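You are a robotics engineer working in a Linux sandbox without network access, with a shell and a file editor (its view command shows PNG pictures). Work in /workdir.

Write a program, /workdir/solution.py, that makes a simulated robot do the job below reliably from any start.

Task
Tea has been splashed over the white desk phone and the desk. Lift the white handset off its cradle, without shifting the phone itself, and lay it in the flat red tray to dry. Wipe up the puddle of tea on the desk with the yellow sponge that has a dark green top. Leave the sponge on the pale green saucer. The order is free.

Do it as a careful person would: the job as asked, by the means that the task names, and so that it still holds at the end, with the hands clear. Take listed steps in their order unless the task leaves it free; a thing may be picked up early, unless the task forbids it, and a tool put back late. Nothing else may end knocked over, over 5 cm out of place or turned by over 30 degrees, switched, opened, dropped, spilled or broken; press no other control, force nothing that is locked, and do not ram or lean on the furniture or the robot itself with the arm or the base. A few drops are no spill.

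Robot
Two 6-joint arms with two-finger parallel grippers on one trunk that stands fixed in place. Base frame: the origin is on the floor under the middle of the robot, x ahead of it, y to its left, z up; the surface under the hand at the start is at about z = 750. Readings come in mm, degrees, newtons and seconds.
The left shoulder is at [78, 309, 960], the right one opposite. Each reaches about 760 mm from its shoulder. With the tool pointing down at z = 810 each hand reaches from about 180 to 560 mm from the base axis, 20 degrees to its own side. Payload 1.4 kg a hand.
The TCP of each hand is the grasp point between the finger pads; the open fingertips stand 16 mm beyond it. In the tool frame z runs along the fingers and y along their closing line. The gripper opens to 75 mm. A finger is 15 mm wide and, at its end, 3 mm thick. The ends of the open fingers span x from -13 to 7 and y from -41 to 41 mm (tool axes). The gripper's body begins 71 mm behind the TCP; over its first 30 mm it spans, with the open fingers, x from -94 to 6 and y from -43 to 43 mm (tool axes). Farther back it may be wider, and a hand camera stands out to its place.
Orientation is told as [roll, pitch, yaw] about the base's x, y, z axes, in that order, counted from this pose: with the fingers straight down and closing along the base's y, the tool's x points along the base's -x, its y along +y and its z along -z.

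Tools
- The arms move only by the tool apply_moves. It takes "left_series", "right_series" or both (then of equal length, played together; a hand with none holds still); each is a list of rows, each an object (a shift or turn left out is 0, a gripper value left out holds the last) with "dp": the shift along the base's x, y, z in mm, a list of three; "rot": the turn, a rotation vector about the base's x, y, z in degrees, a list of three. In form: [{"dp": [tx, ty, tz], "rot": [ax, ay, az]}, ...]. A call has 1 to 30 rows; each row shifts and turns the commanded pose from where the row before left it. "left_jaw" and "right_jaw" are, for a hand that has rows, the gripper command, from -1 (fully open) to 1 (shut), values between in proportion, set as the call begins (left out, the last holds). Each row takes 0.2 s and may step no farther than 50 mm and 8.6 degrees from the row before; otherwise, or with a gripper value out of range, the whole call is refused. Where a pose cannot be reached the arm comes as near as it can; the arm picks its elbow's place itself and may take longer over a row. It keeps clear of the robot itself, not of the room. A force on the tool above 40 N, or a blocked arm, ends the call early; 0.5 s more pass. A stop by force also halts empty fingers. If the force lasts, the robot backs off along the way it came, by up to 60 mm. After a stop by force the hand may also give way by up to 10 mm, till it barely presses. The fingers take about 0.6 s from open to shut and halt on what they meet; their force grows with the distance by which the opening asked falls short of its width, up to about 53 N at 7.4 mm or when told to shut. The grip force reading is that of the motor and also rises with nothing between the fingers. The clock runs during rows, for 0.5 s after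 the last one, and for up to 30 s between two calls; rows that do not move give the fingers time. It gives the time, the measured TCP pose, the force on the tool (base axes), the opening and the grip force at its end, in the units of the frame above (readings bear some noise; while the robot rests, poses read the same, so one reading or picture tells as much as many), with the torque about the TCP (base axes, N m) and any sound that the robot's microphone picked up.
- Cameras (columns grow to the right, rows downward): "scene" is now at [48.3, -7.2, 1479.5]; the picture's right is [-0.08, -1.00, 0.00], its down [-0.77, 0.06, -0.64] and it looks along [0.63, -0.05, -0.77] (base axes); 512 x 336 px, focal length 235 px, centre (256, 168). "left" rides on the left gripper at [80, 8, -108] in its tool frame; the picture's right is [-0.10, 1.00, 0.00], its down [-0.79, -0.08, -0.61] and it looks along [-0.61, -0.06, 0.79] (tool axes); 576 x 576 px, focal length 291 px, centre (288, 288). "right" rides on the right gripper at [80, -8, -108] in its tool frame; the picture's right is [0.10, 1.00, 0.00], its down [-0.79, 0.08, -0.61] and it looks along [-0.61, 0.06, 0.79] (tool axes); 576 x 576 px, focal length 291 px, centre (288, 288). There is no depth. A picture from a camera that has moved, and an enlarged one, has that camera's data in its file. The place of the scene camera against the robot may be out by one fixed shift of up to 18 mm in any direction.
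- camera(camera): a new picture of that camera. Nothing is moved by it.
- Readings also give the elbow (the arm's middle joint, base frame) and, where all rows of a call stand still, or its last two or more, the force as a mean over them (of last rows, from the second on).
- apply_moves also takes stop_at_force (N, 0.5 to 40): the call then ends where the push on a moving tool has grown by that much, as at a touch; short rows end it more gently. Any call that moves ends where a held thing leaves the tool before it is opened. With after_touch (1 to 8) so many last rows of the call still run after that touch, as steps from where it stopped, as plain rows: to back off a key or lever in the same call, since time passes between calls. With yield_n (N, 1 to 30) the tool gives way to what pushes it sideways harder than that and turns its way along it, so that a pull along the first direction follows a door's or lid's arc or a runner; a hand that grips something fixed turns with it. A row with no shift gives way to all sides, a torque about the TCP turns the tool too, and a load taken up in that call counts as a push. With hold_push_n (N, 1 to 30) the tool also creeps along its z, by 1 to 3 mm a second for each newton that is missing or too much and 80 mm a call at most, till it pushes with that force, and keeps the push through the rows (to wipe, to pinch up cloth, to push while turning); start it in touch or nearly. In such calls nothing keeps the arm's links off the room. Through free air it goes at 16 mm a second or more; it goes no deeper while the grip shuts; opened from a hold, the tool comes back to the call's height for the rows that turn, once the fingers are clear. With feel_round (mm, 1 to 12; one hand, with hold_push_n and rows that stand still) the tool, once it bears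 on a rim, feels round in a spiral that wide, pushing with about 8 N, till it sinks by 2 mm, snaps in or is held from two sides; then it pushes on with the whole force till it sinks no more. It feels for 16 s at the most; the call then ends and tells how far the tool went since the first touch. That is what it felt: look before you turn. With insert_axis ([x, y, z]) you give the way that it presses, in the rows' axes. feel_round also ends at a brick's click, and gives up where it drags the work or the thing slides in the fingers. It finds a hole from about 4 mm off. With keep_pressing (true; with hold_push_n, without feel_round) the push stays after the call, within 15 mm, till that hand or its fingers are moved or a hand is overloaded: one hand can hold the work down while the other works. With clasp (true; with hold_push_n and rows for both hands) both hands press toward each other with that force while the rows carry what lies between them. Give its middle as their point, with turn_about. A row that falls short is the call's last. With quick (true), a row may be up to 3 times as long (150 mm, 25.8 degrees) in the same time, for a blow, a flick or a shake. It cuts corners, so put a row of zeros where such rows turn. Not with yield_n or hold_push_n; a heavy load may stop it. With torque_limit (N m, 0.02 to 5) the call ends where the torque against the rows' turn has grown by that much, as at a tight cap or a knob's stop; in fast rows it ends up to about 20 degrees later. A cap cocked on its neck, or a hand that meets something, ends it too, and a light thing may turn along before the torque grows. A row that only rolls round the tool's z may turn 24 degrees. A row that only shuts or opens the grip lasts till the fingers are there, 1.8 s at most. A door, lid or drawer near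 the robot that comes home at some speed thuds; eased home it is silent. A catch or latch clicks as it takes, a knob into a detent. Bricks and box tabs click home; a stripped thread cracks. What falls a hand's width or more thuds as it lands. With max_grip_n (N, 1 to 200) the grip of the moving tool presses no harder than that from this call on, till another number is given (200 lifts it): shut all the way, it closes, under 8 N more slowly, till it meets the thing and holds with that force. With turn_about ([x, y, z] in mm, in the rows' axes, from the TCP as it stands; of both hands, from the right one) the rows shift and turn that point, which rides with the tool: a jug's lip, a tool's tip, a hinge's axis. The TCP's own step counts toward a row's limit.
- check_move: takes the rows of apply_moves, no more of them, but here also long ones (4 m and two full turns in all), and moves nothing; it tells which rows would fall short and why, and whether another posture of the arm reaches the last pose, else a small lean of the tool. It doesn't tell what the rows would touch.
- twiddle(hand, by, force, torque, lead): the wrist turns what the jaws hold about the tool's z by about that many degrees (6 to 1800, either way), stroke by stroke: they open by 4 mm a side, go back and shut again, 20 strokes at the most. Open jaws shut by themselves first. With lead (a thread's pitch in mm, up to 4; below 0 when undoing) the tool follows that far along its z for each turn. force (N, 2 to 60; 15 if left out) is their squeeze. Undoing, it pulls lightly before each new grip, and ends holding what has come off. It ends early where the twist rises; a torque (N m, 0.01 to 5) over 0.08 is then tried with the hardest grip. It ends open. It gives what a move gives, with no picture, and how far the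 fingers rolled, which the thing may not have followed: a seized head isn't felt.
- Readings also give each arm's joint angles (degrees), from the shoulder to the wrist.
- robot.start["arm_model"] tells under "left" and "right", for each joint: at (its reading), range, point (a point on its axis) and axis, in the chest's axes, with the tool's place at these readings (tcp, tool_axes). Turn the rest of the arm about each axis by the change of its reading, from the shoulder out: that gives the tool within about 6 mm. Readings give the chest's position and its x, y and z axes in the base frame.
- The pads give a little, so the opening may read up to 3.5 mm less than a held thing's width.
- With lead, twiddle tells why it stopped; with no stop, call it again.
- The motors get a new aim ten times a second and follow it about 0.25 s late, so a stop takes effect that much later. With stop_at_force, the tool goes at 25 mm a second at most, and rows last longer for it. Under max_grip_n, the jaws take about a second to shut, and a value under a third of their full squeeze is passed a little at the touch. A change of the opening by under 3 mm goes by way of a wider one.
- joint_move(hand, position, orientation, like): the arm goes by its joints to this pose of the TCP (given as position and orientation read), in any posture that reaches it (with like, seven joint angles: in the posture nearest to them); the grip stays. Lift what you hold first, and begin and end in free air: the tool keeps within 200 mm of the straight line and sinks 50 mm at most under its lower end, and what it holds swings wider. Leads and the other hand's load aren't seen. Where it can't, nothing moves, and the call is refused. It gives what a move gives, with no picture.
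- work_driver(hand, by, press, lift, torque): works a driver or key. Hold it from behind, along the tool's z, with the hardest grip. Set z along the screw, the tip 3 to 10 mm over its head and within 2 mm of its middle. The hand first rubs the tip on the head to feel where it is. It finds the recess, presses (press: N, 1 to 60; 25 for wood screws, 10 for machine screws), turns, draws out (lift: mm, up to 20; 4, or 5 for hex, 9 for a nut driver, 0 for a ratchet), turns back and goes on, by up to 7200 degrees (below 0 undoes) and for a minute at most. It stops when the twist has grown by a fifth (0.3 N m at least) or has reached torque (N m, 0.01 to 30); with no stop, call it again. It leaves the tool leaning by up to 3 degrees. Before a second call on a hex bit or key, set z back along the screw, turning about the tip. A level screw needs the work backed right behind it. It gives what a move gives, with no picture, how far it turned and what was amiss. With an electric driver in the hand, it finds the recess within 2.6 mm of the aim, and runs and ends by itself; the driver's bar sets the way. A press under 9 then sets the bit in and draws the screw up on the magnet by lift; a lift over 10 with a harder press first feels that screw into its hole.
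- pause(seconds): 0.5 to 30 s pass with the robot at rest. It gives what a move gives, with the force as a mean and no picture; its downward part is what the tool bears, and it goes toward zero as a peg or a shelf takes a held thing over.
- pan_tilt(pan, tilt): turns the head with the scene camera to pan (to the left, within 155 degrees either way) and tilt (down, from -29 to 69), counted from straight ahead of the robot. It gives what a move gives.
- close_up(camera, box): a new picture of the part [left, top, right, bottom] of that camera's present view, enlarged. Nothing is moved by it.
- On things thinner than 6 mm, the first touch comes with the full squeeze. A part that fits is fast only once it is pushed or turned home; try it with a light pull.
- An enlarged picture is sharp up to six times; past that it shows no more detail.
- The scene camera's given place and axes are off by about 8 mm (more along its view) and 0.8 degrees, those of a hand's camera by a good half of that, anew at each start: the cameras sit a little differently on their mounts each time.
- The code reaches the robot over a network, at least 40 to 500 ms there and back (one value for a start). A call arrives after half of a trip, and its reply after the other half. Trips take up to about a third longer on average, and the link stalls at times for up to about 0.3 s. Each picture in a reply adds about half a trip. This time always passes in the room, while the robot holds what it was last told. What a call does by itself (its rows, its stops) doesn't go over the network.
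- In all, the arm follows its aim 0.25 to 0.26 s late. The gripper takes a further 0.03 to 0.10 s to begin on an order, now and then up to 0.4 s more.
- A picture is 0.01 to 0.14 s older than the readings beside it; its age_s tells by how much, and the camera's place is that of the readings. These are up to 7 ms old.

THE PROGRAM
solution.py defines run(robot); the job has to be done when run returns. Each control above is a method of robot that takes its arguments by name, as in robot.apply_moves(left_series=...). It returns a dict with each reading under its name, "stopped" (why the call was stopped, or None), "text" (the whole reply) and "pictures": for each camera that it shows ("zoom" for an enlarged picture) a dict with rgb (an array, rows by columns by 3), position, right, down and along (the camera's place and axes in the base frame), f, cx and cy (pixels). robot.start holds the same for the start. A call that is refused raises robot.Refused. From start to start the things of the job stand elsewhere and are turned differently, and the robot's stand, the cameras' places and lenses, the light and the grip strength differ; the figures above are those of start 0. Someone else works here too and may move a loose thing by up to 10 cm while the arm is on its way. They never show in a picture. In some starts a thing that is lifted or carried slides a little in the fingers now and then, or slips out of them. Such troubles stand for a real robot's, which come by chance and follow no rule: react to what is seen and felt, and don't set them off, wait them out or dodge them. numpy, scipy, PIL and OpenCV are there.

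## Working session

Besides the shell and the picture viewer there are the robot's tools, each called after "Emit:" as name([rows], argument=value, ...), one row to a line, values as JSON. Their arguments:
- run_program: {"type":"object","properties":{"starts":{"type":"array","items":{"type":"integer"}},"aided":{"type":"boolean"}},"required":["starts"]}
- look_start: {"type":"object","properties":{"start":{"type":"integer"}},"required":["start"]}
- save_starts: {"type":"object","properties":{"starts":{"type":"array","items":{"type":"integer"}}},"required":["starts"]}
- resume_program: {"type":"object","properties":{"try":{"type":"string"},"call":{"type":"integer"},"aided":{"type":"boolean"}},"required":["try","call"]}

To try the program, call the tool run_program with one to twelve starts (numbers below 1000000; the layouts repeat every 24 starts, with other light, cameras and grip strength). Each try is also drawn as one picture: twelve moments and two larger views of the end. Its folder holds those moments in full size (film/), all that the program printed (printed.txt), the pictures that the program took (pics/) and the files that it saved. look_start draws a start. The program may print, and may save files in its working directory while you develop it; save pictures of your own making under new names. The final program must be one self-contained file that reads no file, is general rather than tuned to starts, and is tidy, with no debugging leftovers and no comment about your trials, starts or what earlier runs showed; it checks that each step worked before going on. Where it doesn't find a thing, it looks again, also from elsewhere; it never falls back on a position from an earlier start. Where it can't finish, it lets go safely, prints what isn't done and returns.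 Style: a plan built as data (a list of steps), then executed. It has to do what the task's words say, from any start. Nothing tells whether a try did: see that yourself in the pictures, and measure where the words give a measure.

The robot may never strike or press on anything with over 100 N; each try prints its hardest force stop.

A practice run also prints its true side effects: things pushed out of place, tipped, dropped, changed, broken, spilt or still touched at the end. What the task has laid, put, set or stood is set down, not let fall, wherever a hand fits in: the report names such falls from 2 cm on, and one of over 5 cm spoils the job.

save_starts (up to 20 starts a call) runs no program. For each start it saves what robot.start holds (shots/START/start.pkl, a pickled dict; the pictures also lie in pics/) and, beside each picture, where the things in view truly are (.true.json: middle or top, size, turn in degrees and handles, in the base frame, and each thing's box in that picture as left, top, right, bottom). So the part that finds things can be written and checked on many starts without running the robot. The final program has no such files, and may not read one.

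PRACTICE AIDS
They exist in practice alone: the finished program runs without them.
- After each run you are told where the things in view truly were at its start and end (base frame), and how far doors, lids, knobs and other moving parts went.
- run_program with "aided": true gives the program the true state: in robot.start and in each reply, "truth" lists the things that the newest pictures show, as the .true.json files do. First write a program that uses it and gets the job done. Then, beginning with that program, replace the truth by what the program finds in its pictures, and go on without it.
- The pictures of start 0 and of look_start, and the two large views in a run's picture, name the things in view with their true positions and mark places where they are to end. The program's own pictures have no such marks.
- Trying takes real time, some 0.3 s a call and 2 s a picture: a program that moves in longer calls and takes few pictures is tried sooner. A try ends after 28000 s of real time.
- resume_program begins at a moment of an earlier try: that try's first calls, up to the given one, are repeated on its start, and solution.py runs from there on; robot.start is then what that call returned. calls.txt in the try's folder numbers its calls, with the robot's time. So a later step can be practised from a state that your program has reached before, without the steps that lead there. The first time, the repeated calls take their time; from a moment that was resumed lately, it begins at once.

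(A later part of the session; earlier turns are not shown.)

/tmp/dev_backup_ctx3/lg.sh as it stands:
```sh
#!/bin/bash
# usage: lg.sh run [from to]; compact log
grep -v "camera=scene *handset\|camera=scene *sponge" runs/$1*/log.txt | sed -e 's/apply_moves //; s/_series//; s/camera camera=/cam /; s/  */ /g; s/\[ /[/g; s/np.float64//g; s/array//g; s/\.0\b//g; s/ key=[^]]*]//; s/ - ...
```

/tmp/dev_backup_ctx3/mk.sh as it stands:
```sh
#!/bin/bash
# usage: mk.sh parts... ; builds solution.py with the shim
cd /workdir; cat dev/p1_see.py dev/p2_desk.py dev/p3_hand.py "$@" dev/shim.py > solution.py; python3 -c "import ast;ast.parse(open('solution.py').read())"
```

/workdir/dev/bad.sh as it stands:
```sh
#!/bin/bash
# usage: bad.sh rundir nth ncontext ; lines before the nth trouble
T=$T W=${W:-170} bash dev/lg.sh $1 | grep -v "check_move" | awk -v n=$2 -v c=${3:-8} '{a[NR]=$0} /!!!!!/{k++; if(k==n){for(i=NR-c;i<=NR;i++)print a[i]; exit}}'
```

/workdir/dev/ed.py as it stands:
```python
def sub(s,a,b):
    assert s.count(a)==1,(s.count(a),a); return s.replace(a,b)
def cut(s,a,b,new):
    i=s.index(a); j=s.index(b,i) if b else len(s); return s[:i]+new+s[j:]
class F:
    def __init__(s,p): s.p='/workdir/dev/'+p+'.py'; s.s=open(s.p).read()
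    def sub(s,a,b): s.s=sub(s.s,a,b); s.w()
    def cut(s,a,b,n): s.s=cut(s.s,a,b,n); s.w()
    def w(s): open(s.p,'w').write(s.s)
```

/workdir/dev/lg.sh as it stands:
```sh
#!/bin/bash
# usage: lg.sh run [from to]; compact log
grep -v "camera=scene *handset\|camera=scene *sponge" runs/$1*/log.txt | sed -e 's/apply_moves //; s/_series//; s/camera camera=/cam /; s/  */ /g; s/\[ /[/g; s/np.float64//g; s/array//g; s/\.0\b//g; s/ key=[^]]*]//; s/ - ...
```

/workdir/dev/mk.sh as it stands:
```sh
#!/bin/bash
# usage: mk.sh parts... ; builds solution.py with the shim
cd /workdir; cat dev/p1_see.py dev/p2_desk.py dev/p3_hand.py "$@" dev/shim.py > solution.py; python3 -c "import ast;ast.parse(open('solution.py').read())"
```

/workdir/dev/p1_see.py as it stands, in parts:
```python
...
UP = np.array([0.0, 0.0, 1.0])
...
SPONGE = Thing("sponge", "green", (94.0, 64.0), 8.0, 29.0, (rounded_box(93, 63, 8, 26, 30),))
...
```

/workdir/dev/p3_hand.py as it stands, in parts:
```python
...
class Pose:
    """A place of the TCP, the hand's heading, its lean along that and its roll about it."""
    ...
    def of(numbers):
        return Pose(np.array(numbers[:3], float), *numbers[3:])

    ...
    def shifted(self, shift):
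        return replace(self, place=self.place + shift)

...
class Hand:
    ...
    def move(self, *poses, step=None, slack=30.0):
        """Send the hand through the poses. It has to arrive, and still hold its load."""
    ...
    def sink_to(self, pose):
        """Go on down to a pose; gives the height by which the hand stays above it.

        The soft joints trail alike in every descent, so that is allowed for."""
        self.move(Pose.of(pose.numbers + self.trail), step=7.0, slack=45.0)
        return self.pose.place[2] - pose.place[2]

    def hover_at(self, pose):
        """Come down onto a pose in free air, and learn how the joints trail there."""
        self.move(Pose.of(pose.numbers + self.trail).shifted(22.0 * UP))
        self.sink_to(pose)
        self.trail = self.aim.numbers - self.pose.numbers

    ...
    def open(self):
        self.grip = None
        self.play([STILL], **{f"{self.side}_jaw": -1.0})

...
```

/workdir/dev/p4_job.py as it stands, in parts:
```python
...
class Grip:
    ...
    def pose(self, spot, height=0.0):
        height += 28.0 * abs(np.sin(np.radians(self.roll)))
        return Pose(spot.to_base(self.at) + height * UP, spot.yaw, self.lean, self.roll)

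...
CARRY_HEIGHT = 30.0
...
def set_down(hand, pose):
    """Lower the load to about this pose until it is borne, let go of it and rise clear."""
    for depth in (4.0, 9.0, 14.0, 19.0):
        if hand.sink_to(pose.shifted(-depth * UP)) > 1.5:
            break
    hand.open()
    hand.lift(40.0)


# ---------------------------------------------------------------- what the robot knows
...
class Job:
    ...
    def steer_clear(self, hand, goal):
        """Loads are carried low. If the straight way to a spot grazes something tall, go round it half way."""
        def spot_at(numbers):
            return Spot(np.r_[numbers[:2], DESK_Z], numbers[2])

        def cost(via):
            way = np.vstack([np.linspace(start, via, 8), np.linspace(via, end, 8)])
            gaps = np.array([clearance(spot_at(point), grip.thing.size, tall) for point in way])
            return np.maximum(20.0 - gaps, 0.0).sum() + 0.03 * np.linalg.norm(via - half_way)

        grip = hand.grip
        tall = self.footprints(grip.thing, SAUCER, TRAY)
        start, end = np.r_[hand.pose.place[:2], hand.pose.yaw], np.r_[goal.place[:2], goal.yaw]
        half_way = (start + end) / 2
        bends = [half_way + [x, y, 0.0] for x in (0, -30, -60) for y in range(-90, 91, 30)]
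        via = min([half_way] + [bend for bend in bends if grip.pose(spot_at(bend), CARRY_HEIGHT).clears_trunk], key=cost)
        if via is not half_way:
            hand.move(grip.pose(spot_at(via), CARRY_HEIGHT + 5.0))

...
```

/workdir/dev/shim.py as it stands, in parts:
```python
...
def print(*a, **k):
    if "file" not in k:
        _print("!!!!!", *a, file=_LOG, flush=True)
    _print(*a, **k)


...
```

Emit:
run_program(starts=[23,1,6,7,8], aided=true)

```text
start 23: the program ran to its end; ended at 183 s after 160 calls; force stops 0; side effects: none; picture: runs/023_start23/film.png
truly, at the start (base frame, mm): cordless phone handset middle [569.0, 175.0, 811.0], turned -87.0 degrees; void card tray bed top [600.0, -170.0, 754.0], turned -90.0 degrees; sponge middle [369.0, -222.0, 766.0]; saucer middle [509.0, -374.0, 756.0], turned -50.0 degrees; white printer scanner lid middle [570.0, 508.0, 921.0], turned to -0.0 degrees (shut 0.0, open 80.0); white printer middle [568.0, 528.0, 841.0], turned -178.0 degrees; white printer cord middle [689.0, 308.0, 762.0]; void card tray middle [600.0, -170.0, 756.0], turned -90.0 degrees; desk phone star key middle [516.0, 97.0, 783.0], slid to -0.0 (shut 0.0, open 2.0); desk phone seven key middle [535.0, 98.0, 787.0], slid to -0.0 (shut 0.0, open 2.0); desk phone four key middle [553.0, 99.0, 791.0], slid to -0.0 (shut 0.0, open 2.0); desk phone one key middle [572.0, 101.0, 796.0], slid to -0.0 (shut 0.0, open 2.0); desk phone zero key middle [517.0, 76.0, 783.0], slid to -0.0 (shut 0.0, open 2.0); desk phone middle [578.0, 110.0, 787.0], turned -87.0 degrees; desk phone eight key middle [536.0, 77.0, 788.0], slid to -0.0 (shut 0.0, open 2.0); desk phone five key middle [555.0, 78.0, 792.0], slid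 to -0.0 (shut 0.0, open 2.0)
truly, at the end (base frame, mm): cordless phone handset middle [596.0, -171.0, 772.0], turned -1.0 degrees; void card tray bed top [600.0, -170.0, 754.0], turned -90.0 degrees; sponge middle [510.0, -372.0, 778.0]; saucer middle [509.0, -374.0, 756.0], turned -50.0 degrees; white printer scanner lid middle [570.0, 508.0, 921.0], turned to -0.0 degrees (shut 0.0, open 80.0); white printer middle [568.0, 528.0, 841.0], turned -178.0 degrees; gift box cord handle middle [422.0, -805.0, 891.0], turned to 138.0 degrees (shut -25.0, open 138.0)
truly, parts that move: white printer scanner lid turns from 0 (shut) to 80 (open) degrees: -0 at the start, -0 to -0 on the way, -0 at the end; desk phone star key slides from 0 (shut) to 2 (open) mm: -0 at the start, -0 to -0 on the way, -0 at the end; desk phone seven key slides from 0 (shut) to 2 (open) mm: -0 at the start, -0 to -0 on the way, -0 at the end; desk phone four key slides from 0 (shut) to 2 (open) mm: -0 at the start, -0 to -0 on the way, -0 at the end; desk phone one key slides from 0 (shut) to 2 (open) mm: -0 at the start, -0 to -0 on the way, -0 at the end; desk phone zero key slides from 0 (shut) to 2 (open) mm: -0 at the start, -0 to -0 on the way, -0 at the end; desk phone eight key slides from 0 (shut) to 2 (open) mm: -0 at the start, -0 to -0 on the way, -0 at the end; desk phone five key slides from 0 (shut) to 2 (open) mm: -0 at the start, -0 to -0 on the way, -0 at the end

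start 1: the program ran to its end; ended at 282 s after 189 calls; force stops 0; side effects: none; picture: runs/023_start1/film.png
truly, at the start (base frame, mm): cordless phone handset middle [569.0, 175.0, 811.0], turned -87.0 degrees; void card tray bed top [600.0, -170.0, 754.0], turned -90.0 degrees; sponge middle [466.0, -146.0, 766.0]; saucer middle [409.0, -453.0, 756.0], turned -31.0 degrees; white printer scanner lid middle [570.0, 508.0, 921.0], turned to -0.0 degrees (shut 0.0, open 80.0); white printer middle [568.0, 528.0, 841.0], turned -178.0 degrees; void card tray middle [600.0, -170.0, 756.0], turned -90.0 degrees; desk phone hash key middle [518.0, 55.0, 784.0], slid to -0.0 (shut 0.0, open 2.0); white printer cord middle [689.0, 308.0, 762.0]; desk phone nine key middle [537.0, 56.0, 788.0], slid to -0.0 (shut 0.0, open 2.0); desk phone zero key middle [517.0, 76.0, 783.0], slid to -0.0 (shut 0.0, open 2.0); desk phone six key middle [556.0, 57.0, 792.0], slid to -0.0 (shut 0.0, open 2.0); desk phone eight key middle [536.0, 77.0, 788.0], slid to -0.0 (shut 0.0, open 2.0); desk phone three key middle [575.0, 59.0, 797.0], slid to -0.0 (shut 0.0, open 2.0); desk phone star key middle [516.0, 97.0, 783.0], slid to -0.0 (shut 0.0, open 2.0); desk phone five key middle [555.0, 78.0, 792.0], slid to -0.0 (shut 0.0, open 2.0)
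truly, at the end (base frame, mm): cordless phone handset middle [597.0, -169.0, 772.0], turned 0.0 degrees; void card tray bed top [600.0, -170.0, 754.0], turned -90.0 degrees; sponge middle [410.0, -453.0, 778.0]; saucer middle [409.0, -453.0, 756.0], turned -31.0 degrees; white printer scanner lid middle [570.0, 508.0, 921.0], turned to -0.0 degrees (shut 0.0, open 80.0); white printer middle [568.0, 528.0, 841.0], turned -178.0 degrees; gift box cord handle middle [422.0, -805.0, 891.0], turned to 138.0 degrees (shut -25.0, open 138.0)
truly, parts that move: white printer scanner lid turns from 0 (shut) to 80 (open) degrees: -0 at the start, -0 to -0 on the way, -0 at the end; desk phone hash key slides from 0 (shut) to 2 (open) mm: -0 at the start, -0 to -0 on the way, -0 at the end; desk phone nine key slides from 0 (shut) to 2 (open) mm: -0 at the start, -0 to -0 on the way, -0 at the end; desk phone zero key slides from 0 (shut) to 2 (open) mm: -0 at the start, -0 to -0 on the way, -0 at the end; desk phone six key slides from 0 (shut) to 2 (open) mm: -0 at the start, -0 to -0 on the way, -0 at the end; desk phone eight key slides from 0 (shut) to 2 (open) mm: -0 at the start, -0 to -0 on the way, -0 at the end; desk phone three key slides from 0 (shut) to 2 (open) mm: -0 at the start, -0 to -0 on the way, -0 at the end; desk phone star key slides from 0 (shut) to 2 (open) mm: -0 at the start, -0 to -0 on the way, -0 at the end
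Trouble: the fingers met something above the handset

start 6: the program ran to its end; ended at 199 s after 160 calls; force stops 0; side effects: none; picture: runs/023_start6/film.png
truly, at the start (base frame, mm): cordless phone handset middle [569.0, 275.0, 811.0], turned -87.0 degrees; void card tray bed top [600.0, -70.0, 754.0], turned -90.0 degrees; sponge middle [353.0, -44.0, 766.0]; saucer middle [388.0, -260.0, 756.0], turned 126.0 degrees; white printer scanner lid middle [570.0, 608.0, 921.0], turned to -0.0 degrees (shut 0.0, open 80.0); white printer middle [568.0, 628.0, 841.0], turned -178.0 degrees; void card tray middle [600.0, -70.0, 756.0], turned -90.0 degrees; desk phone star key middle [516.0, 197.0, 783.0], slid to -0.0 (shut 0.0, open 2.0); desk phone seven key middle [535.0, 198.0, 787.0], slid to -0.0 (shut 0.0, open 2.0); white printer cord middle [689.0, 408.0, 762.0]; desk phone four key middle [553.0, 199.0, 791.0], slid to -0.0 (shut 0.0, open 2.0); desk phone hash key middle [518.0, 155.0, 784.0], slid to -0.0 (shut 0.0, open 2.0); desk phone zero key middle [517.0, 176.0, 783.0], slid to -0.0 (shut 0.0, open 2.0); desk phone one key middle [572.0, 201.0, 796.0], slid to -0.0 (shut 0.0, open 2.0); desk phone nine key middle [537.0, 156.0, 788.0], slid to -0.0 (shut 0.0, open 2.0); desk phone eight key middle [536.0, 177.0, 788.0], slid to -0.0 (shut 0.0, open 2.0)
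truly, at the end (base frame, mm): cordless phone handset middle [604.0, -69.0, 772.0], turned 1.0 degrees; void card tray bed top [600.0, -70.0, 754.0], turned -90.0 degrees; sponge middle [391.0, -259.0, 778.0]; saucer middle [388.0, -260.0, 756.0], turned 126.0 degrees; gift box cord handle middle [422.0, -705.0, 891.0], turned to 138.0 degrees (shut -25.0, open 138.0); white printer scanner lid middle [570.0, 608.0, 921.0], turned to -0.0 degrees (shut 0.0, open 80.0); gift box middle [485.0, -706.0, 838.0], turned -91.0 degrees; white printer middle [568.0, 628.0, 841.0], turned -178.0 degrees; desk phone star key middle [516.0, 197.0, 783.0], slid to -0.0 (shut 0.0, open 2.0); desk phone seven key middle [534.0, 198.0, 787.0], slid to -0.0 (shut 0.0, open 2.0); desk phone zero key middle [517.0, 176.0, 783.0], slid to -0.0 (shut 0.0, open 2.0); desk phone four key middle [553.0, 199.0, 791.0], slid to -0.0 (shut 0.0, open 2.0); desk phone eight key middle [536.0, 177.0, 788.0], slid to -0.0 (shut 0.0, open 2.0)
truly, parts that move: white printer scanner lid turns from 0 (shut) to 80 (open) degrees: -0 at the start, -0 to -0 on the way, -0 at the end; desk phone star key slides from 0 (shut) to 2 (open) mm: -0 at the start, -0 to -0 on the way, -0 at the end; desk phone seven key slides from 0 (shut) to 2 (open) mm: -0 at the start, -0 to -0 on the way, -0 at the end; desk phone four key slides from 0 (shut) to 2 (open) mm: -0 at the start, -0 to -0 on the way, -0 at the end; desk phone hash key slides from 0 (shut) to 2 (open) mm: -0 at the start, -0 to -0 on the way, -0 at the end; desk phone zero key slides from 0 (shut) to 2 (open) mm: -0 at the start, -0 to -0 on the way, -0 at the end; desk phone one key slides from 0 (shut) to 2 (open) mm: -0 at the start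, -0 to -0 on the way, -0 at the end; desk phone nine key slides from 0 (shut) to 2 (open) mm: -0 at the start, -0 to -0 on the way, -0 at the end

start 7: the program ran to its end; ended at 191 s after 156 calls; force stops 0; side effects: none; picture: runs/023_start7/film.png
truly, at the start (base frame, mm): cordless phone handset middle [569.0, 225.0, 811.0], turned -87.0 degrees; void card tray bed top [600.0, -120.0, 754.0], turned -90.0 degrees; sponge middle [438.0, -157.0, 766.0]; saucer middle [399.0, -330.0, 756.0], turned 68.0 degrees; white printer scanner lid middle [570.0, 558.0, 921.0], turned to -0.0 degrees (shut 0.0, open 80.0); white printer middle [568.0, 578.0, 841.0], turned -178.0 degrees; void card tray middle [600.0, -120.0, 756.0], turned -90.0 degrees; white printer cord middle [689.0, 358.0, 762.0]; desk phone star key middle [516.0, 147.0, 783.0], slid to -0.0 (shut 0.0, open 2.0); desk phone seven key middle [535.0, 148.0, 787.0], slid to -0.0 (shut 0.0, open 2.0); desk phone four key middle [553.0, 149.0, 791.0], slid to -0.0 (shut 0.0, open 2.0); desk phone hash key middle [518.0, 105.0, 784.0], slid to -0.0 (shut 0.0, open 2.0); desk phone one key middle [572.0, 151.0, 796.0], slid to -0.0 (shut 0.0, open 2.0); desk phone zero key middle [517.0, 126.0, 783.0], slid to -0.0 (shut 0.0, open 2.0); desk phone eight key middle [536.0, 127.0, 788.0], slid to -0.0 (shut 0.0, open 2.0); desk phone nine key middle [537.0, 106.0, 788.0], slid to -0.0 (shut 0.0, open 2.0)
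truly, at the end (base frame, mm): cordless phone handset middle [600.0, -118.0, 772.0], turned -1.0 degrees; void card tray bed top [600.0, -120.0, 754.0], turned -90.0 degrees; sponge middle [397.0, -329.0, 778.0]; saucer middle [399.0, -330.0, 756.0], turned 68.0 degrees; white printer scanner lid middle [570.0, 558.0, 921.0], turned to -0.0 degrees (shut 0.0, open 80.0); white printer middle [568.0, 578.0, 841.0], turned -178.0 degrees; gift box cord handle middle [422.0, -755.0, 891.0], turned to 138.0 degrees (shut -25.0, open 138.0)
truly, parts that move: white printer scanner lid turns from 0 (shut) to 80 (open) degrees: -0 at the start, -0 to -0 on the way, -0 at the end; desk phone star key slides from 0 (shut) to 2 (open) mm: -0 at the start, -0 to -0 on the way, -0 at the end; desk phone seven key slides from 0 (shut) to 2 (open) mm: -0 at the start, -0 to -0 on the way, -0 at the end; desk phone four key slides from 0 (shut) to 2 (open) mm: -0 at the start, -0 to -0 on the way, -0 at the end; desk phone hash key slides from 0 (shut) to 2 (open) mm: -0 at the start, -0 to -0 on the way, -0 at the end; desk phone one key slides from 0 (shut) to 2 (open) mm: -0 at the start, -0 to -0 on the way, -0 at the end; desk phone zero key slides from 0 (shut) to 2 (open) mm: -0 at the start, -0 to -0 on the way, -0 at the end; desk phone eight key slides from 0 (shut) to 2 (open) mm: -0 at the start, -0 to -0 on the way, -0 at the end

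start 8: the program ran to its end; ended at 183 s after 155 calls; force stops 0; side effects: none; picture: runs/023_start8/film.png
truly, at the start (base frame, mm): cordless phone handset middle [569.0, 175.0, 811.0], turned -87.0 degrees; void card tray bed top [600.0, -170.0, 754.0], turned -90.0 degrees; sponge middle [337.0, -210.0, 766.0]; saucer middle [424.0, -391.0, 756.0], turned -37.0 degrees; white printer scanner lid middle [570.0, 508.0, 921.0], turned to -0.0 degrees (shut 0.0, open 80.0); white printer middle [568.0, 528.0, 841.0], turned -178.0 degrees; void card tray middle [600.0, -170.0, 756.0], turned -90.0 degrees; desk phone star key middle [516.0, 97.0, 783.0], slid to -0.0 (shut 0.0, open 2.0); desk phone seven key middle [535.0, 98.0, 787.0], slid to -0.0 (shut 0.0, open 2.0); desk phone four key middle [553.0, 99.0, 791.0], slid to -0.0 (shut 0.0, open 2.0); desk phone zero key middle [517.0, 76.0, 783.0], slid to -0.0 (shut 0.0, open 2.0); desk phone eight key middle [536.0, 77.0, 788.0], slid to -0.0 (shut 0.0, open 2.0); desk phone one key middle [572.0, 101.0, 796.0], slid to -0.0 (shut 0.0, open 2.0)
truly, at the end (base frame, mm): cordless phone handset middle [599.0, -166.0, 772.0], turned -1.0 degrees; void card tray bed top [600.0, -170.0, 754.0], turned -90.0 degrees; sponge middle [426.0, -391.0, 778.0]; saucer middle [424.0, -391.0, 756.0], turned -37.0 degrees; white printer scanner lid middle [570.0, 508.0, 921.0], turned to -0.0 degrees (shut 0.0, open 80.0); white printer middle [568.0, 528.0, 841.0], turned -178.0 degrees; gift box cord handle middle [422.0, -805.0, 891.0], turned to 138.0 degrees (shut -25.0, open 138.0)
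truly, parts that move: white printer scanner lid turns from 0 (shut) to 80 (open) degrees: -0 at the start, -0 to -0 on the way, -0 at the end; desk phone star key slides from 0 (shut) to 2 (open) mm: -0 at the start, -0 to -0 on the way, -0 at the end; desk phone seven key slides from 0 (shut) to 2 (open) mm: -0 at the start, -0 to -0 on the way, -0 at the end; desk phone four key slides from 0 (shut) to 2 (open) mm: -0 at the start, -0 to -0 on the way, -0 at the end; desk phone zero key slides from 0 (shut) to 2 (open) mm: -0 at the start, -0 to -0 on the way, -0 at the end; desk phone eight key slides from 0 (shut) to 2 (open) mm: -0 at the start, -0 to -0 on the way, -0 at the end; desk phone one key slides from 0 (shut) to 2 (open) mm: -0 at the start, -0 to -0 on the way, -0 at the end; gift box cord handle turns from -25 (shut) to 138 (open) degrees: 138 at the start, 138 to 138 on the way, 138 at the end
```

```bash
cd /workdir && T=1 W=230 bash dev/bad.sh 023_start1 1 22 | sed -E 's/ (sponge|saucer|tray)=\[[^]]*\]( y[-0-9.]+)?( t[0-9.]+)?( top[0-9.]+)?//g'; T=1 W=230 bash dev/lg.sh 023_start1 | grep -A14 '!!!!!' | sed -E 's/ (sponge|saucer|tray)=\[[^]]*\]( y[-0-9.]+)?( t[0-9.]+)?( top[0-9.]+)?//g'
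```

```text
 find_phone (([552.7, 80.4, 750 ]), (3))
 find_thing tray (([602.1, -170.9, 750 ]), (89.4))
 find_thing sponge (([413.8, -464.7, 750 ]), (-1.2))
 find_thing saucer None
71 left=8r [70 -246 -50] [296.7 174.3 961.9] [2.8 9.6 -0.1] F[-3.2, 2.6, -2.5] gap75.2 f0
73 left=7r [233 9 -18.7] [529.5 180.7 942.6] [3 27.9 -0.2] F[-8.8, 2.8, -2.5] gap75.2 f0.1
74 left=4r [0 0 -22] [533.9 181.2 927.1] [3 28.6 -0.4] F[1, -0.2, 1.4] gap75.2 f0.1
75 cam left handset=[569, 175, 811] y-87 t13
 find_phone (([546.5, 85.1, 746.4]), (0.1))
77 left=2r [36.4 -4.1 -41.4] [565.1 179.8 880.9] [0.5 27.3 0.5] F[-9.2, 1.5, -1.4] gap75.2 f0.1
78 left=4r [0 0 -22] [571.5 177.8 864.5] [0.4 28.1 0.3] F[5.2, -1.6, 2] gap75.2 f0.1
79 cam left handset=[569, 175, 811] y-87 t13
 find_phone (([544 , 83.8, 746.7]), (-0.3))
81 left=1r [-3 -2.1 21.5] [562.2 180.3 863.9] [-0.1 25.9 0.9] F[-2.4, 0, -3.1] gap75.2 f0.1
82 left=4r [0 0 -22] [565.8 177.5 856 ] [-0.3 27.2 0.4] F[3.4, -0.4, 0.3] gap75.2 f0.1
83 cam left handset=[569, 175, 811] y-87 t13
 find_phone (([543.5, 80.2, 748.9]), (0.5))
85 left=1r [0.8 -5.1 32.2] [564.4 175.6 873.3] [0.2 26.7 0.3] F[-1, 1.1, -4] gap75.2 f0
86 left=4r [0 0 -22] [567.8 174 865.9] [0.2 27.9 -0.1] F[2.7, -0.8, 2] gap75.2 f0.1
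87 cam left handset=[569, 175, 811] y-87 t13
 find_phone (([542.7, 79.7, 747.7]), (0.2))
88 left=6r [-1.4 -2.2 -38.9] [569.1 171.2 836.2] [0.1 28.8 -0.4] F[2.8, -1.3, 2.5] gap75.2 f0
!!!!! Trouble: the fingers met something above the handset
!!!!! Trouble: the fingers met something above the handset
89 left=1r [0 0 0] left_jaw=-1 [569 171.1 836.1] [0.1 28.7 -0.4] F[0.3, 0.6, 2.1] gap75.2 f0.1
90 left=6r [0 0 60] [562.7 171.7 876.6] [-0 27 0] F[-1.9, 1.7, -4] gap75.2 f0
91 right=1r [0 0 0] right_jaw=-1 [227.9 -420.6 1010.7] [-20.2 0.1 0.3] F[-1.6, 1.1, -1.1] gap75.1 f0.1
92 left=16r [-335.7 250.6 123.2] [230.2 420.4 1007.9] [20 0 0.2] F[-2.8, -2.5, -3.8] gap75.2 f0.1
94 close_up camera=scene box=[96, 103, 439, 278] handset=[569, 175, 811] y-87 t13
 find_phone (([552.7, 80.4, 750 ]), (3))
 find_thing tray (([602.1, -170.9, 750 ]), (89.3))
 find_thing sponge (([413.8, -464.8, 750 ]), (-1.4))
 find_thing saucer None
 find_thing handset None
95 left=8r [70 -246 -50] [298.2 173.7 959.9] [2.9 9.6 -0.3] F[-4.6, 3.8, -1.5] gap75.2 f0.1
96 check_move left=1r [291.3 -5.1 -80.7] TEXT every row is in reach
97 left=7r [232.3 6.7 -18.9] [531.3 179.7 944.1] [3.1 28.2 -0.4] F[-10.6, 2.2, -2.4] gap75.2 f0.1
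98 left=4r [0 0 -22] [534.4 178.8 927.1] [3.1 28.8 -0.6] F[-0.2, 0.6, 1.4] gap75.2 f0
```

```bash
cd /workdir && cat > dev/t24.py <<'EOF'
import re,glob,sys,numpy as np
def nums(s): return np.array([float(x) for x in re.findall(r'-?\d+\.?\d*',s)])
for f in sorted(glob.glob('runs/%s*/log.txt'%sys.argv[1])):
    last=None; pos=None; out=[]
    for l in open(f):
        m=re.search(r'find_(phone|thing) (\w*) ?\(array\((\[.*?\])\), (?:np.float64\()?([-\d.]+)',l)
        if m: last=(m.group(2) or 'phone',nums(m.group(3)),float(m.group(4)))
        m=re.match(r'(\d+) apply_moves (left|right)_series.*-> t[\d.]+ (\[.*?\]) (\[.*?\]) F.* gap([\d.]+)',l)
        if m:
            p=nums(m.group(3)); o=nums(m.group(4))
            if 'max_grip_n' in l:
                off={'phone':(24,92,79.3),'sponge':(-3,0,26),'handset':(-4,0,30)}[last[0]]
                y=np.radians(last[2] if last[0]=='phone' else pos[1][0]); R=np.array([[np.cos(y),-np.sin(y),0],[np.sin(y),np.cos(y),0],[0,0,1]])
                d=(pos[0]-(last[1]+R@off))@R
                sh=(p-pos[0])@R
                out.append(f"{last[0][:3]} {d[0]:5.1f}{d[1]:5.1f}{d[2]:5.1f} s{sh[1]:4.1f} g{m.group(5)}")
            pos=(p,o)
    print(f.split('/')[1].ljust(12),' | '.join(out))
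EOF
python3 dev/t24.py 02[1-3]; python3 dev/t24.py 015
```

```text
021_start11  spo   0.1 -0.1  0.0 s 0.3 g42.4 | pho   0.2 -0.2  0.7 s 0.2 g36.2 | han   1.8 -0.9 -1.0 s 0.4 g36.0
021_start13  spo  -0.8  0.2  0.2 s-0.2 g41.9 | spo   0.5 -0.4  0.6 s 0.2 g39.4
021_start14  spo  -0.4 -0.9 -1.1 s 0.3 g42.0 | pho   0.4  0.9  0.6 s-1.8 g35.9 | han  -0.9 -1.6 -2.3 s 0.3 g35.9
021_start17  spo   0.5  0.2  0.5 s 0.7 g43.5 | pho   0.3 -1.4  0.2 s 1.8 g36.4 | han   2.9  0.1 -0.9 s-0.9 g35.7 | han   1.0  0.9  1.9 s-0.1 g36.3
021_start18  spo   0.7  0.2  0.4 s-0.1 g40.2 | pho   2.0  0.3  9.0 s-0.3 g37.0 | han  -1.0  0.9  9.4 s-0.8 g38.5
022_start13  spo  -0.4 -1.5 -1.1 s 0.0 g42.2 | pho   1.3 -1.2  1.2 s 0.5 g36.0 | han  -0.5  0.4  0.7 s-0.5 g36.1
022_start19  spo  -0.1 -0.3 -0.8 s-0.3 g43.5 | pho   1.7 -0.5  5.9 s 0.2 g35.8 | han   0.8  1.1  0.3 s-1.1 g36.0
022_start20  spo  -0.1  0.1  2.1 s 0.7 g42.0 | pho   0.6 -0.3  0.2 s 1.6 g37.3 | han   0.0 -2.2  1.1 s 0.2 g37.0
022_start21  spo  -0.4  1.5 -0.4 s-1.2 g42.3 | pho   0.1  0.6 -1.2 s-0.9 g35.9 | han  -0.7  0.2 -0.2 s-0.0 g35.7
022_start22  spo   0.3  0.5 -1.0 s 0.5 g42.2 | pho   0.4  0.1  0.1 s-0.7 g35.8 | han  -0.7 -0.2 -1.1 s 0.2 g35.7
023_start1   spo   0.3 -0.6  1.3 s 1.4 g41.3 | pho -14.6 -1.5  8.4 s 0.1 g35.5 | han   1.8 -0.8  0.2 s 0.9 g35.7
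023_start23  spo   0.3  0.2 -0.3 s-0.4 g42.2 | pho   1.8 -0.4  8.7 s 0.7 g35.7 | han   0.8  0.1  0.3 s-0.2 g36.5
023_start6   spo  -0.1 -0.8  0.9 s-0.1 g38.8 | pho   1.1  0.1  5.1 s 0.2 g36.2 | han   1.1 -0.0 -0.3 s-1.2 g35.6
023_start7   spo   0.0  0.5 -0.6 s-1.1 g42.2 | pho  -0.0 -0.4 -0.9 s-0.3 g36.1 | han   0.4 -1.6 -0.8 s 0.5 g35.7
023_start8   spo   0.4  0.5  0.7 s 0.1 g41.0 | pho   0.2  1.3 -0.7 s-1.7 g35.8 | han   0.2 -0.6 -1.4 s-0.7 g35.7
015_start12  spo  -0.7 -0.3 -0.9 s 0.4 g41.4 | pho  -0.1 -1.2 -0.4 s 0.7 g36.1 | han   0.9  0.7 -0.3 s 0.0 g35.6
015_start16  spo   0.5  0.2 -0.2 s 0.0 g40.3 | pho   1.2  0.2  6.8 s 0.3 g36.0 | han  -1.0  0.7 -1.3 s 0.2 g36.0
015_start2   spo   0.3 -0.1 -0.7 s 0.7 g42.8 | pho   0.2 -1.0  1.3 s-0.0 g35.8 | han   1.5 -0.3 -0.3 s 0.2 g35.9
015_start5   spo   2.9 -0.2  0.7 s 0.1 g46.3 | spo   0.2  0.3  2.3 s 0.1 g39.3 | pho  -0.7  0.3 -1.2 s 0.8 g36.8 | han   0.1  0.5  0.5 s 0.6 g36.0
015_start9   spo  -0.5  0.7 -0.1 s 1.2 g41.7 | pho   0.3 -1.4 -0.4 s 0.6 g37.6 | han   0.2 -0.8 -1.2 s-0.3 g36.0 | han  -1.9  0.3  4.9 s 1.3 g38.1
```

```bash
cd /workdir && cat > dev/t25.py <<'EOF'
import re,glob,sys,numpy as np
def nums(s): return np.array([float(x) for x in re.findall(r'-?\d+\.?\d*',s)])
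for f in sorted(glob.glob('runs/%s*/log.txt'%sys.argv[1])):
    seq=[];held=False;z=None;out=[];tr=None
    for l in open(f):
        m=re.match(r'(\d+) apply_moves (left|right)_series=\d+r (\[.*?\]).*-> t[\d.]+ (\[.*?\]) (\[.*?\]) F(\[.*?\]) gap([\d.]+)',l)
        if m:
            d=nums(m.group(3));p=nums(m.group(4));F=nums(m.group(6))
            if 'max_grip_n' in l: held='sponge' if '=11' in l else 'handset'; seq=[]; tr=None
            elif 'jaw=-' in l and held:
                if tr is not None:
                    bed=778 if held=='sponge' else 772
                    out.append(f"{held[:3]} "+' '.join(seq)+f" => slack {tr[0]-(tr[1]-z)-bed:.1f}")
                held=False
            elif held: seq.append(f"{d[2]:.0f}/{p[2]-z:.1f}(F{F[2]:.0f})")
            z=p[2]
        elif held and 'camera=right' in l:
            m=re.search(held+r'=(\[.*?\])',l); seq=[]; tr=m and (nums(m.group(1))[2],z)
    print(f.split('/')[1].ljust(12),' | '.join(out))
EOF
python3 dev/t25.py 02[1-3]
```

```text
021_start11  spo -19/-11.9(F5) => slack -1.9 | han -27/-21.4(F1) => slack 9.6
021_start13  spo -17/-8.5(F8) => slack -5.5 | spo -17/-10.4(F7) => slack -3.4
021_start14  spo -19/-14.7(F7) => slack -4.7 | han -27/-26.4(F1) -5/0.1(F2) => slack 5.7
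021_start17  spo -19/-14.4(F8) => slack -4.4 | han -26/-23.5(F0) => slack -0.5
021_start18  spo -18/-9.1(F6) => slack -3.1 | han -27/-19.1(F2) => slack 10.9
022_start13  spo -26/-18.8(F6) => slack -2.8 | han -25/-22.8(F1) => slack 7.2
022_start19  spo -27/-23.5(F7) => slack -4.5 | han -28/-25.0(F1) => slack 9.0
022_start20  spo -27/-19.8(F9) => slack -6.8 | han -27/-23.8(F2) => slack 5.2
022_start21  spo -26/-23.3(F5) => slack -4.3 | han -27/-23.7(F1) => slack 6.3
022_start22  spo -27/-23.6(F7) => slack -4.6 | han -26/-23.2(F1) => slack 8.8
023_start1   spo -27/-20.1(F4) => slack -3.1 | han -25/-18.5(F1) => slack 5.5
023_start23  spo -26/-18.5(F5) => slack -2.5 | han -23/-20.0(F1) => slack 6.0
023_start6   spo -24/-17.7(F6) => slack -4.7 | han -26/-25.0(F2) => slack 8.0
023_start7   spo -26/-21.2(F6) => slack -3.2 | han -27/-25.5(F2) -5/-1.1(F2) => slack 4.4
023_start8   spo -26/-17.3(F7) => slack -4.3 | han -26/-25.9(F0) -5/-0.7(F2) => slack 5.4
```

```bash
cd /workdir && cat > dev/e44.py <<'EOF'
import sys; sys.path.insert(0,'/workdir/dev')
from ed import F
j=F('p4_job')
j.sub('''    """Lower the load to about this pose until it is borne, let go of it and rise clear."""
    for depth in (4.0, 9.0, 14.0, 19.0):
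        if hand.sink_to(pose.shifted(-depth * UP)) > 1.5:
            break
''','''    """Lower the load to about this pose until it is borne, let go of it and rise clear.

    The soft sponge is borne at the first sign of a touch; the handset has to stop the hand."""
    borne = 1.5 if hand.grip.thing is SPONGE else 7.5
    for depth in np.arange(4.0, 35.0, 5.0):
        if hand.sink_to(pose.shifted(-depth * UP)) > borne:
            break
''')
j.sub('''        via = min([half_way] + [bend for bend in bends if grip.pose(spot_at(bend), CARRY_HEIGHT).clears_trunk], key=cost)
''','''        bends = [bend for bend in bends if grip.pose(spot_at(bend), CARRY_HEIGHT).clears_trunk]
        via = min([half_way, *bends], key=cost)
''')
h=F('p3_hand')
h.sub("self.move(Pose.of(pose.numbers + self.trail).shifted(22.0 * UP))","self.move(Pose.of(pose.numbers + self.trail).shifted((22.0 if self.grip else 38.0) * UP))")
EOF
python3 dev/e44.py && bash dev/mk.sh dev/p4_job.py
```

```text
(no output)
```

Emit:
run_program(starts=[25,42,44,47,29], aided=true)

```text
start 25: the program ran to its end; ended at 313 s after 224 calls; force stops 0; side effects: none; picture: runs/024_start25/film.png
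truly, at the start (base frame, mm): cordless phone handset middle [569.0, 175.0, 811.0], turned -87.0 degrees; void card tray bed top [600.0, -170.0, 754.0], turned -90.0 degrees; sponge middle [466.0, -146.0, 766.0]; saucer middle [409.0, -453.0, 756.0], turned -31.0 degrees; white printer scanner lid middle [570.0, 508.0, 921.0], turned to -0.0 degrees (shut 0.0, open 80.0); white printer middle [568.0, 528.0, 841.0], turned -178.0 degrees; void card tray middle [600.0, -170.0, 756.0], turned -90.0 degrees; white printer cord middle [689.0, 308.0, 762.0]; desk phone star key middle [516.0, 97.0, 783.0], slid to -0.0 (shut 0.0, open 2.0); desk phone seven key middle [535.0, 98.0, 787.0], slid to -0.0 (shut 0.0, open 2.0); desk phone four key middle [553.0, 99.0, 791.0], slid to -0.0 (shut 0.0, open 2.0); desk phone hash key middle [518.0, 55.0, 784.0], slid to -0.0 (shut 0.0, open 2.0); desk phone one key middle [572.0, 101.0, 796.0], slid to -0.0 (shut 0.0, open 2.0); desk phone nine key middle [537.0, 56.0, 788.0], slid to -0.0 (shut 0.0, open 2.0); desk phone zero key middle [517.0, 76.0, 783.0], slid to -0.0 (shut 0.0, open 2.0); desk phone middle [578.0, 110.0, 787.0], turned -87.0 degrees
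truly, at the end (base frame, mm): cordless phone handset middle [599.0, -169.0, 772.0], turned -2.0 degrees; void card tray bed top [600.0, -170.0, 754.0], turned -90.0 degrees; sponge middle [412.0, -455.0, 778.0]; saucer middle [409.0, -453.0, 756.0], turned -31.0 degrees; white printer scanner lid middle [570.0, 508.0, 921.0], turned to -0.0 degrees (shut 0.0, open 80.0); white printer middle [568.0, 528.0, 841.0], turned -178.0 degrees; gift box cord handle middle [422.0, -805.0, 891.0], turned to 138.0 degrees (shut -25.0, open 138.0)
truly, parts that move: white printer scanner lid turns from 0 (shut) to 80 (open) degrees: -0 at the start, -0 to -0 on the way, -0 at the end; desk phone star key slides from 0 (shut) to 2 (open) mm: -0 at the start, -0 to -0 on the way, -0 at the end; desk phone seven key slides from 0 (shut) to 2 (open) mm: -0 at the start, -0 to -0 on the way, -0 at the end; desk phone four key slides from 0 (shut) to 2 (open) mm: -0 at the start, -0 to -0 on the way, -0 at the end; desk phone hash key slides from 0 (shut) to 2 (open) mm: -0 at the start, -0 to -0 on the way, -0 at the end; desk phone one key slides from 0 (shut) to 2 (open) mm: -0 at the start, -0 to -0 on the way, -0 at the end; desk phone nine key slides from 0 (shut) to 2 (open) mm: -0 at the start, -0 to -0 on the way, -0 at the end; desk phone zero key slides from 0 (shut) to 2 (open) mm: -0 at the start, -0 to -0 on the way, -0 at the end
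Trouble: the left hand does not hold the handset at the phone
Trouble: the left hand does not hold the handset at the phone

start 42: the program ran to its end; ended at 255 s after 178 calls; force stops 0; side effects: none; picture: runs/024_start42/film.png
truly, at the start (base frame, mm): cordless phone handset middle [569.0, 225.0, 811.0], turned -87.0 degrees; void card tray bed top [600.0, -120.0, 754.0], turned -90.0 degrees; sponge middle [350.0, -154.0, 766.0]; saucer middle [432.0, -419.0, 756.0], turned -83.0 degrees; white printer scanner lid middle [570.0, 558.0, 921.0], turned to -0.0 degrees (shut 0.0, open 80.0); white printer middle [568.0, 578.0, 841.0], turned -178.0 degrees; desk phone star key middle [516.0, 147.0, 783.0], slid to -0.0 (shut 0.0, open 2.0); white printer cord middle [689.0, 358.0, 762.0]; void card tray middle [600.0, -120.0, 756.0], turned -90.0 degrees; desk phone seven key middle [535.0, 148.0, 787.0], slid to -0.0 (shut 0.0, open 2.0); desk phone four key middle [553.0, 149.0, 791.0], slid to -0.0 (shut 0.0, open 2.0); desk phone zero key middle [517.0, 126.0, 783.0], slid to -0.0 (shut 0.0, open 2.0); desk phone one key middle [572.0, 151.0, 796.0], slid to -0.0 (shut 0.0, open 2.0); desk phone eight key middle [536.0, 127.0, 788.0], slid to -0.0 (shut 0.0, open 2.0); desk phone middle [578.0, 160.0, 787.0], turned -87.0 degrees; desk phone five key middle [555.0, 128.0, 792.0], slid to -0.0 (shut 0.0, open 2.0)
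truly, at the end (base frame, mm): cordless phone handset middle [602.0, -125.0, 772.0], turned -3.0 degrees; void card tray bed top [600.0, -120.0, 754.0], turned -90.0 degrees; sponge middle [436.0, -421.0, 778.0]; saucer middle [432.0, -419.0, 756.0], turned -83.0 degrees; white printer scanner lid middle [570.0, 558.0, 921.0], turned to -0.0 degrees (shut 0.0, open 80.0); white printer middle [568.0, 578.0, 841.0], turned -178.0 degrees; desk phone star key middle [516.0, 147.0, 783.0], slid to -0.0 (shut 0.0, open 2.0); desk phone seven key middle [534.0, 148.0, 787.0], slid to -0.0 (shut 0.0, open 2.0)
truly, parts that move: white printer scanner lid turns from 0 (shut) to 80 (open) degrees: -0 at the start, -0 to -0 on the way, -0 at the end; desk phone star key slides from 0 (shut) to 2 (open) mm: -0 at the start, -0 to -0 on the way, -0 at the end; desk phone seven key slides from 0 (shut) to 2 (open) mm: -0 at the start, -0 to -0 on the way, -0 at the end; desk phone four key slides from 0 (shut) to 2 (open) mm: -0 at the start, -0 to -0 on the way, -0 at the end; desk phone zero key slides from 0 (shut) to 2 (open) mm: -0 at the start, -0 to -0 on the way, -0 at the end; desk phone one key slides from 0 (shut) to 2 (open) mm: -0 at the start, -0 to -0 on the way, -0 at the end; desk phone eight key slides from 0 (shut) to 2 (open) mm: -0 at the start, -0 to -0 on the way, -0 at the end; desk phone five key slides from 0 (shut) to 2 (open) mm: -0 at the start, -0 to -0 on the way, -0 at the end

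start 44: the program ran to its end; ended at 239 s after 168 calls; force stops 0; side effects: none; picture: runs/024_start44/film.png
truly, at the start (base frame, mm): cordless phone handset middle [569.0, 225.0, 811.0], turned -87.0 degrees; void card tray bed top [600.0, -120.0, 754.0], turned -90.0 degrees; sponge middle [457.0, -110.0, 766.0]; saucer middle [378.0, -273.0, 756.0], turned 149.0 degrees; white printer scanner lid middle [570.0, 558.0, 921.0], turned to -0.0 degrees (shut 0.0, open 80.0); white printer middle [568.0, 578.0, 841.0], turned -178.0 degrees; void card tray middle [600.0, -120.0, 756.0], turned -90.0 degrees; desk phone hash key middle [518.0, 105.0, 784.0], slid to -0.0 (shut 0.0, open 2.0); desk phone nine key middle [537.0, 106.0, 788.0], slid to -0.0 (shut 0.0, open 2.0); desk phone zero key middle [517.0, 126.0, 783.0], slid to -0.0 (shut 0.0, open 2.0); desk phone six key middle [556.0, 107.0, 792.0], slid to -0.0 (shut 0.0, open 2.0); desk phone eight key middle [536.0, 127.0, 788.0], slid to -0.0 (shut 0.0, open 2.0); desk phone three key middle [575.0, 109.0, 797.0], slid to -0.0 (shut 0.0, open 2.0); desk phone five key middle [555.0, 128.0, 792.0], slid to -0.0 (shut 0.0, open 2.0); desk phone star key middle [516.0, 147.0, 783.0], slid to -0.0 (shut 0.0, open 2.0); desk phone seven key middle [535.0, 148.0, 787.0], slid to -0.0 (shut 0.0, open 2.0)
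truly, at the end (base frame, mm): cordless phone handset middle [608.0, -115.0, 772.0], turned 0.0 degrees; void card tray bed top [600.0, -120.0, 754.0], turned -90.0 degrees; sponge middle [378.0, -272.0, 778.0]; saucer middle [378.0, -273.0, 756.0], turned 149.0 degrees; white printer scanner lid middle [570.0, 558.0, 921.0], turned to -0.0 degrees (shut 0.0, open 80.0); white printer middle [568.0, 578.0, 841.0], turned -178.0 degrees; gift box cord handle middle [422.0, -755.0, 891.0], turned to 138.0 degrees (shut -25.0, open 138.0)
truly, parts that move: white printer scanner lid turns from 0 (shut) to 80 (open) degrees: -0 at the start, -0 to -0 on the way, -0 at the end; desk phone hash key slides from 0 (shut) to 2 (open) mm: -0 at the start, -0 to -0 on the way, -0 at the end; desk phone nine key slides from 0 (shut) to 2 (open) mm: -0 at the start, -0 to -0 on the way, -0 at the end; desk phone zero key slides from 0 (shut) to 2 (open) mm: -0 at the start, -0 to -0 on the way, -0 at the end; desk phone six key slides from 0 (shut) to 2 (open) mm: -0 at the start, -0 to -0 on the way, -0 at the end; desk phone eight key slides from 0 (shut) to 2 (open) mm: -0 at the start, -0 to -0 on the way, -0 at the end; desk phone three key slides from 0 (shut) to 2 (open) mm: -0 at the start, -0 to -0 on the way, -0 at the end; desk phone five key slides from 0 (shut) to 2 (open) mm: -0 at the start, -0 to -0 on the way, -0 at the end

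start 47: the program ran to its end; ended at 218 s after 161 calls; force stops 0; side effects: none; picture: runs/024_start47/film.png
truly, at the start (base frame, mm): cordless phone handset middle [569.0, 175.0, 811.0], turned -87.0 degrees; void card tray bed top [600.0, -170.0, 754.0], turned -90.0 degrees; sponge middle [369.0, -222.0, 766.0]; saucer middle [509.0, -374.0, 756.0], turned -50.0 degrees; white printer scanner lid middle [570.0, 508.0, 921.0], turned to -0.0 degrees (shut 0.0, open 80.0); white printer middle [568.0, 528.0, 841.0], turned -178.0 degrees; void card tray middle [600.0, -170.0, 756.0], turned -90.0 degrees; desk phone hash key middle [518.0, 55.0, 784.0], slid to -0.0 (shut 0.0, open 2.0); desk phone nine key middle [537.0, 56.0, 788.0], slid to -0.0 (shut 0.0, open 2.0); desk phone star key middle [516.0, 97.0, 783.0], slid to -0.0 (shut 0.0, open 2.0); desk phone zero key middle [517.0, 76.0, 783.0], slid to -0.0 (shut 0.0, open 2.0); desk phone six key middle [556.0, 57.0, 792.0], slid to -0.0 (shut 0.0, open 2.0); desk phone seven key middle [535.0, 98.0, 787.0], slid to -0.0 (shut 0.0, open 2.0); desk phone eight key middle [536.0, 77.0, 788.0], slid to -0.0 (shut 0.0, open 2.0); desk phone three key middle [575.0, 59.0, 797.0], slid to -0.0 (shut 0.0, open 2.0); desk phone four key middle [553.0, 99.0, 791.0], slid to -0.0 (shut 0.0, open 2.0)
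truly, at the end (base frame, mm): cordless phone handset middle [606.0, -168.0, 772.0], turned 1.0 degrees; void card tray bed top [600.0, -170.0, 754.0], turned -90.0 degrees; sponge middle [511.0, -372.0, 778.0]; saucer middle [509.0, -374.0, 756.0], turned -50.0 degrees; white printer scanner lid middle [570.0, 508.0, 921.0], turned to -0.0 degrees (shut 0.0, open 80.0); white printer middle [568.0, 528.0, 841.0], turned -178.0 degrees; gift box cord handle middle [422.0, -805.0, 891.0], turned to 138.0 degrees (shut -25.0, open 138.0)
truly, parts that move: white printer scanner lid turns from 0 (shut) to 80 (open) degrees: -0 at the start, -0 to -0 on the way, -0 at the end; desk phone hash key slides from 0 (shut) to 2 (open) mm: -0 at the start, -0 to -0 on the way, -0 at the end; desk phone nine key slides from 0 (shut) to 2 (open) mm: -0 at the start, -0 to -0 on the way, -0 at the end; desk phone star key slides from 0 (shut) to 2 (open) mm: -0 at the start, -0 to -0 on the way, -0 at the end; desk phone zero key slides from 0 (shut) to 2 (open) mm: -0 at the start, -0 to -0 on the way, -0 at the end; desk phone six key slides from 0 (shut) to 2 (open) mm: -0 at the start, -0 to -0 on the way, -0 at the end; desk phone seven key slides from 0 (shut) to 2 (open) mm: -0 at the start, -0 to -0 on the way, -0 at the end; desk phone eight key slides from 0 (shut) to 2 (open) mm: -0 at the start, -0 to -0 on the way, -0 at the end

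start 29: the program ran to its end; ended at 297 s after 253 calls; force stops 0; side effects: none; picture: runs/024_start29/film.png
truly, at the start (base frame, mm): cordless phone handset middle [519.0, 175.0, 811.0], turned -87.0 degrees; void card tray bed top [550.0, -170.0, 754.0], turned -90.0 degrees; sponge middle [290.0, -131.0, 766.0]; saucer middle [456.0, -403.0, 756.0], turned -20.0 degrees; white printer scanner lid middle [520.0, 508.0, 921.0], turned to -0.0 degrees (shut 0.0, open 80.0); white printer middle [518.0, 528.0, 841.0], turned -178.0 degrees; void card tray middle [550.0, -170.0, 756.0], turned -90.0 degrees; desk phone star key middle [466.0, 97.0, 783.0], slid to -0.0 (shut 0.0, open 2.0); desk phone seven key middle [485.0, 98.0, 787.0], slid to -0.0 (shut 0.0, open 2.0); white printer cord middle [639.0, 308.0, 762.0]; desk phone four key middle [503.0, 99.0, 791.0], slid to -0.0 (shut 0.0, open 2.0); desk phone zero key middle [467.0, 76.0, 783.0], slid to -0.0 (shut 0.0, open 2.0); sales monitor signal lead middle [759.0, -297.0, 810.0]; desk phone eight key middle [486.0, 77.0, 788.0], slid to -0.0 (shut 0.0, open 2.0); desk phone middle [528.0, 110.0, 787.0], turned -87.0 degrees; desk phone five key middle [505.0, 78.0, 792.0], slid to -0.0 (shut 0.0, open 2.0)
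truly, at the end (base frame, mm): cordless phone handset middle [543.0, -170.0, 772.0], turned 0.0 degrees; void card tray bed top [550.0, -170.0, 754.0], turned -90.0 degrees; sponge middle [451.0, -403.0, 778.0]; saucer middle [456.0, -403.0, 756.0], turned -20.0 degrees; white printer scanner lid middle [520.0, 508.0, 921.0], turned to -0.0 degrees (shut 0.0, open 80.0); white printer middle [518.0, 528.0, 841.0], turned -178.0 degrees; gift box cord handle middle [372.0, -805.0, 891.0], turned to 138.0 degrees (shut -25.0, open 138.0)
truly, parts that move: white printer scanner lid turns from 0 (shut) to 80 (open) degrees: -0 at the start, -0 to -0 on the way, -0 at the end; desk phone star key slides from 0 (shut) to 2 (open) mm: -0 at the start, -0 to -0 on the way, -0 at the end; desk phone seven key slides from 0 (shut) to 2 (open) mm: -0 at the start, -0 to -0 on the way, -0 at the end; desk phone four key slides from 0 (shut) to 2 (open) mm: -0 at the start, -0 to -0 on the way, -0 at the end; desk phone zero key slides from 0 (shut) to 2 (open) mm: -0 at the start, -0 to -0 on the way, -0 at the end; desk phone eight key slides from 0 (shut) to 2 (open) mm: -0 at the start, -0 to -0 on the way, -0 at the end; desk phone five key slides from 0 (shut) to 2 (open) mm: -0 at the start, -0 to -0 on the way, -0 at the end; desk phone hash key slides from 0 (shut) to 2 (open) mm: -0 at the start, -0 to -0 on the way, -0 at the end
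Trouble: the right hand does not reach what it was sent to
```

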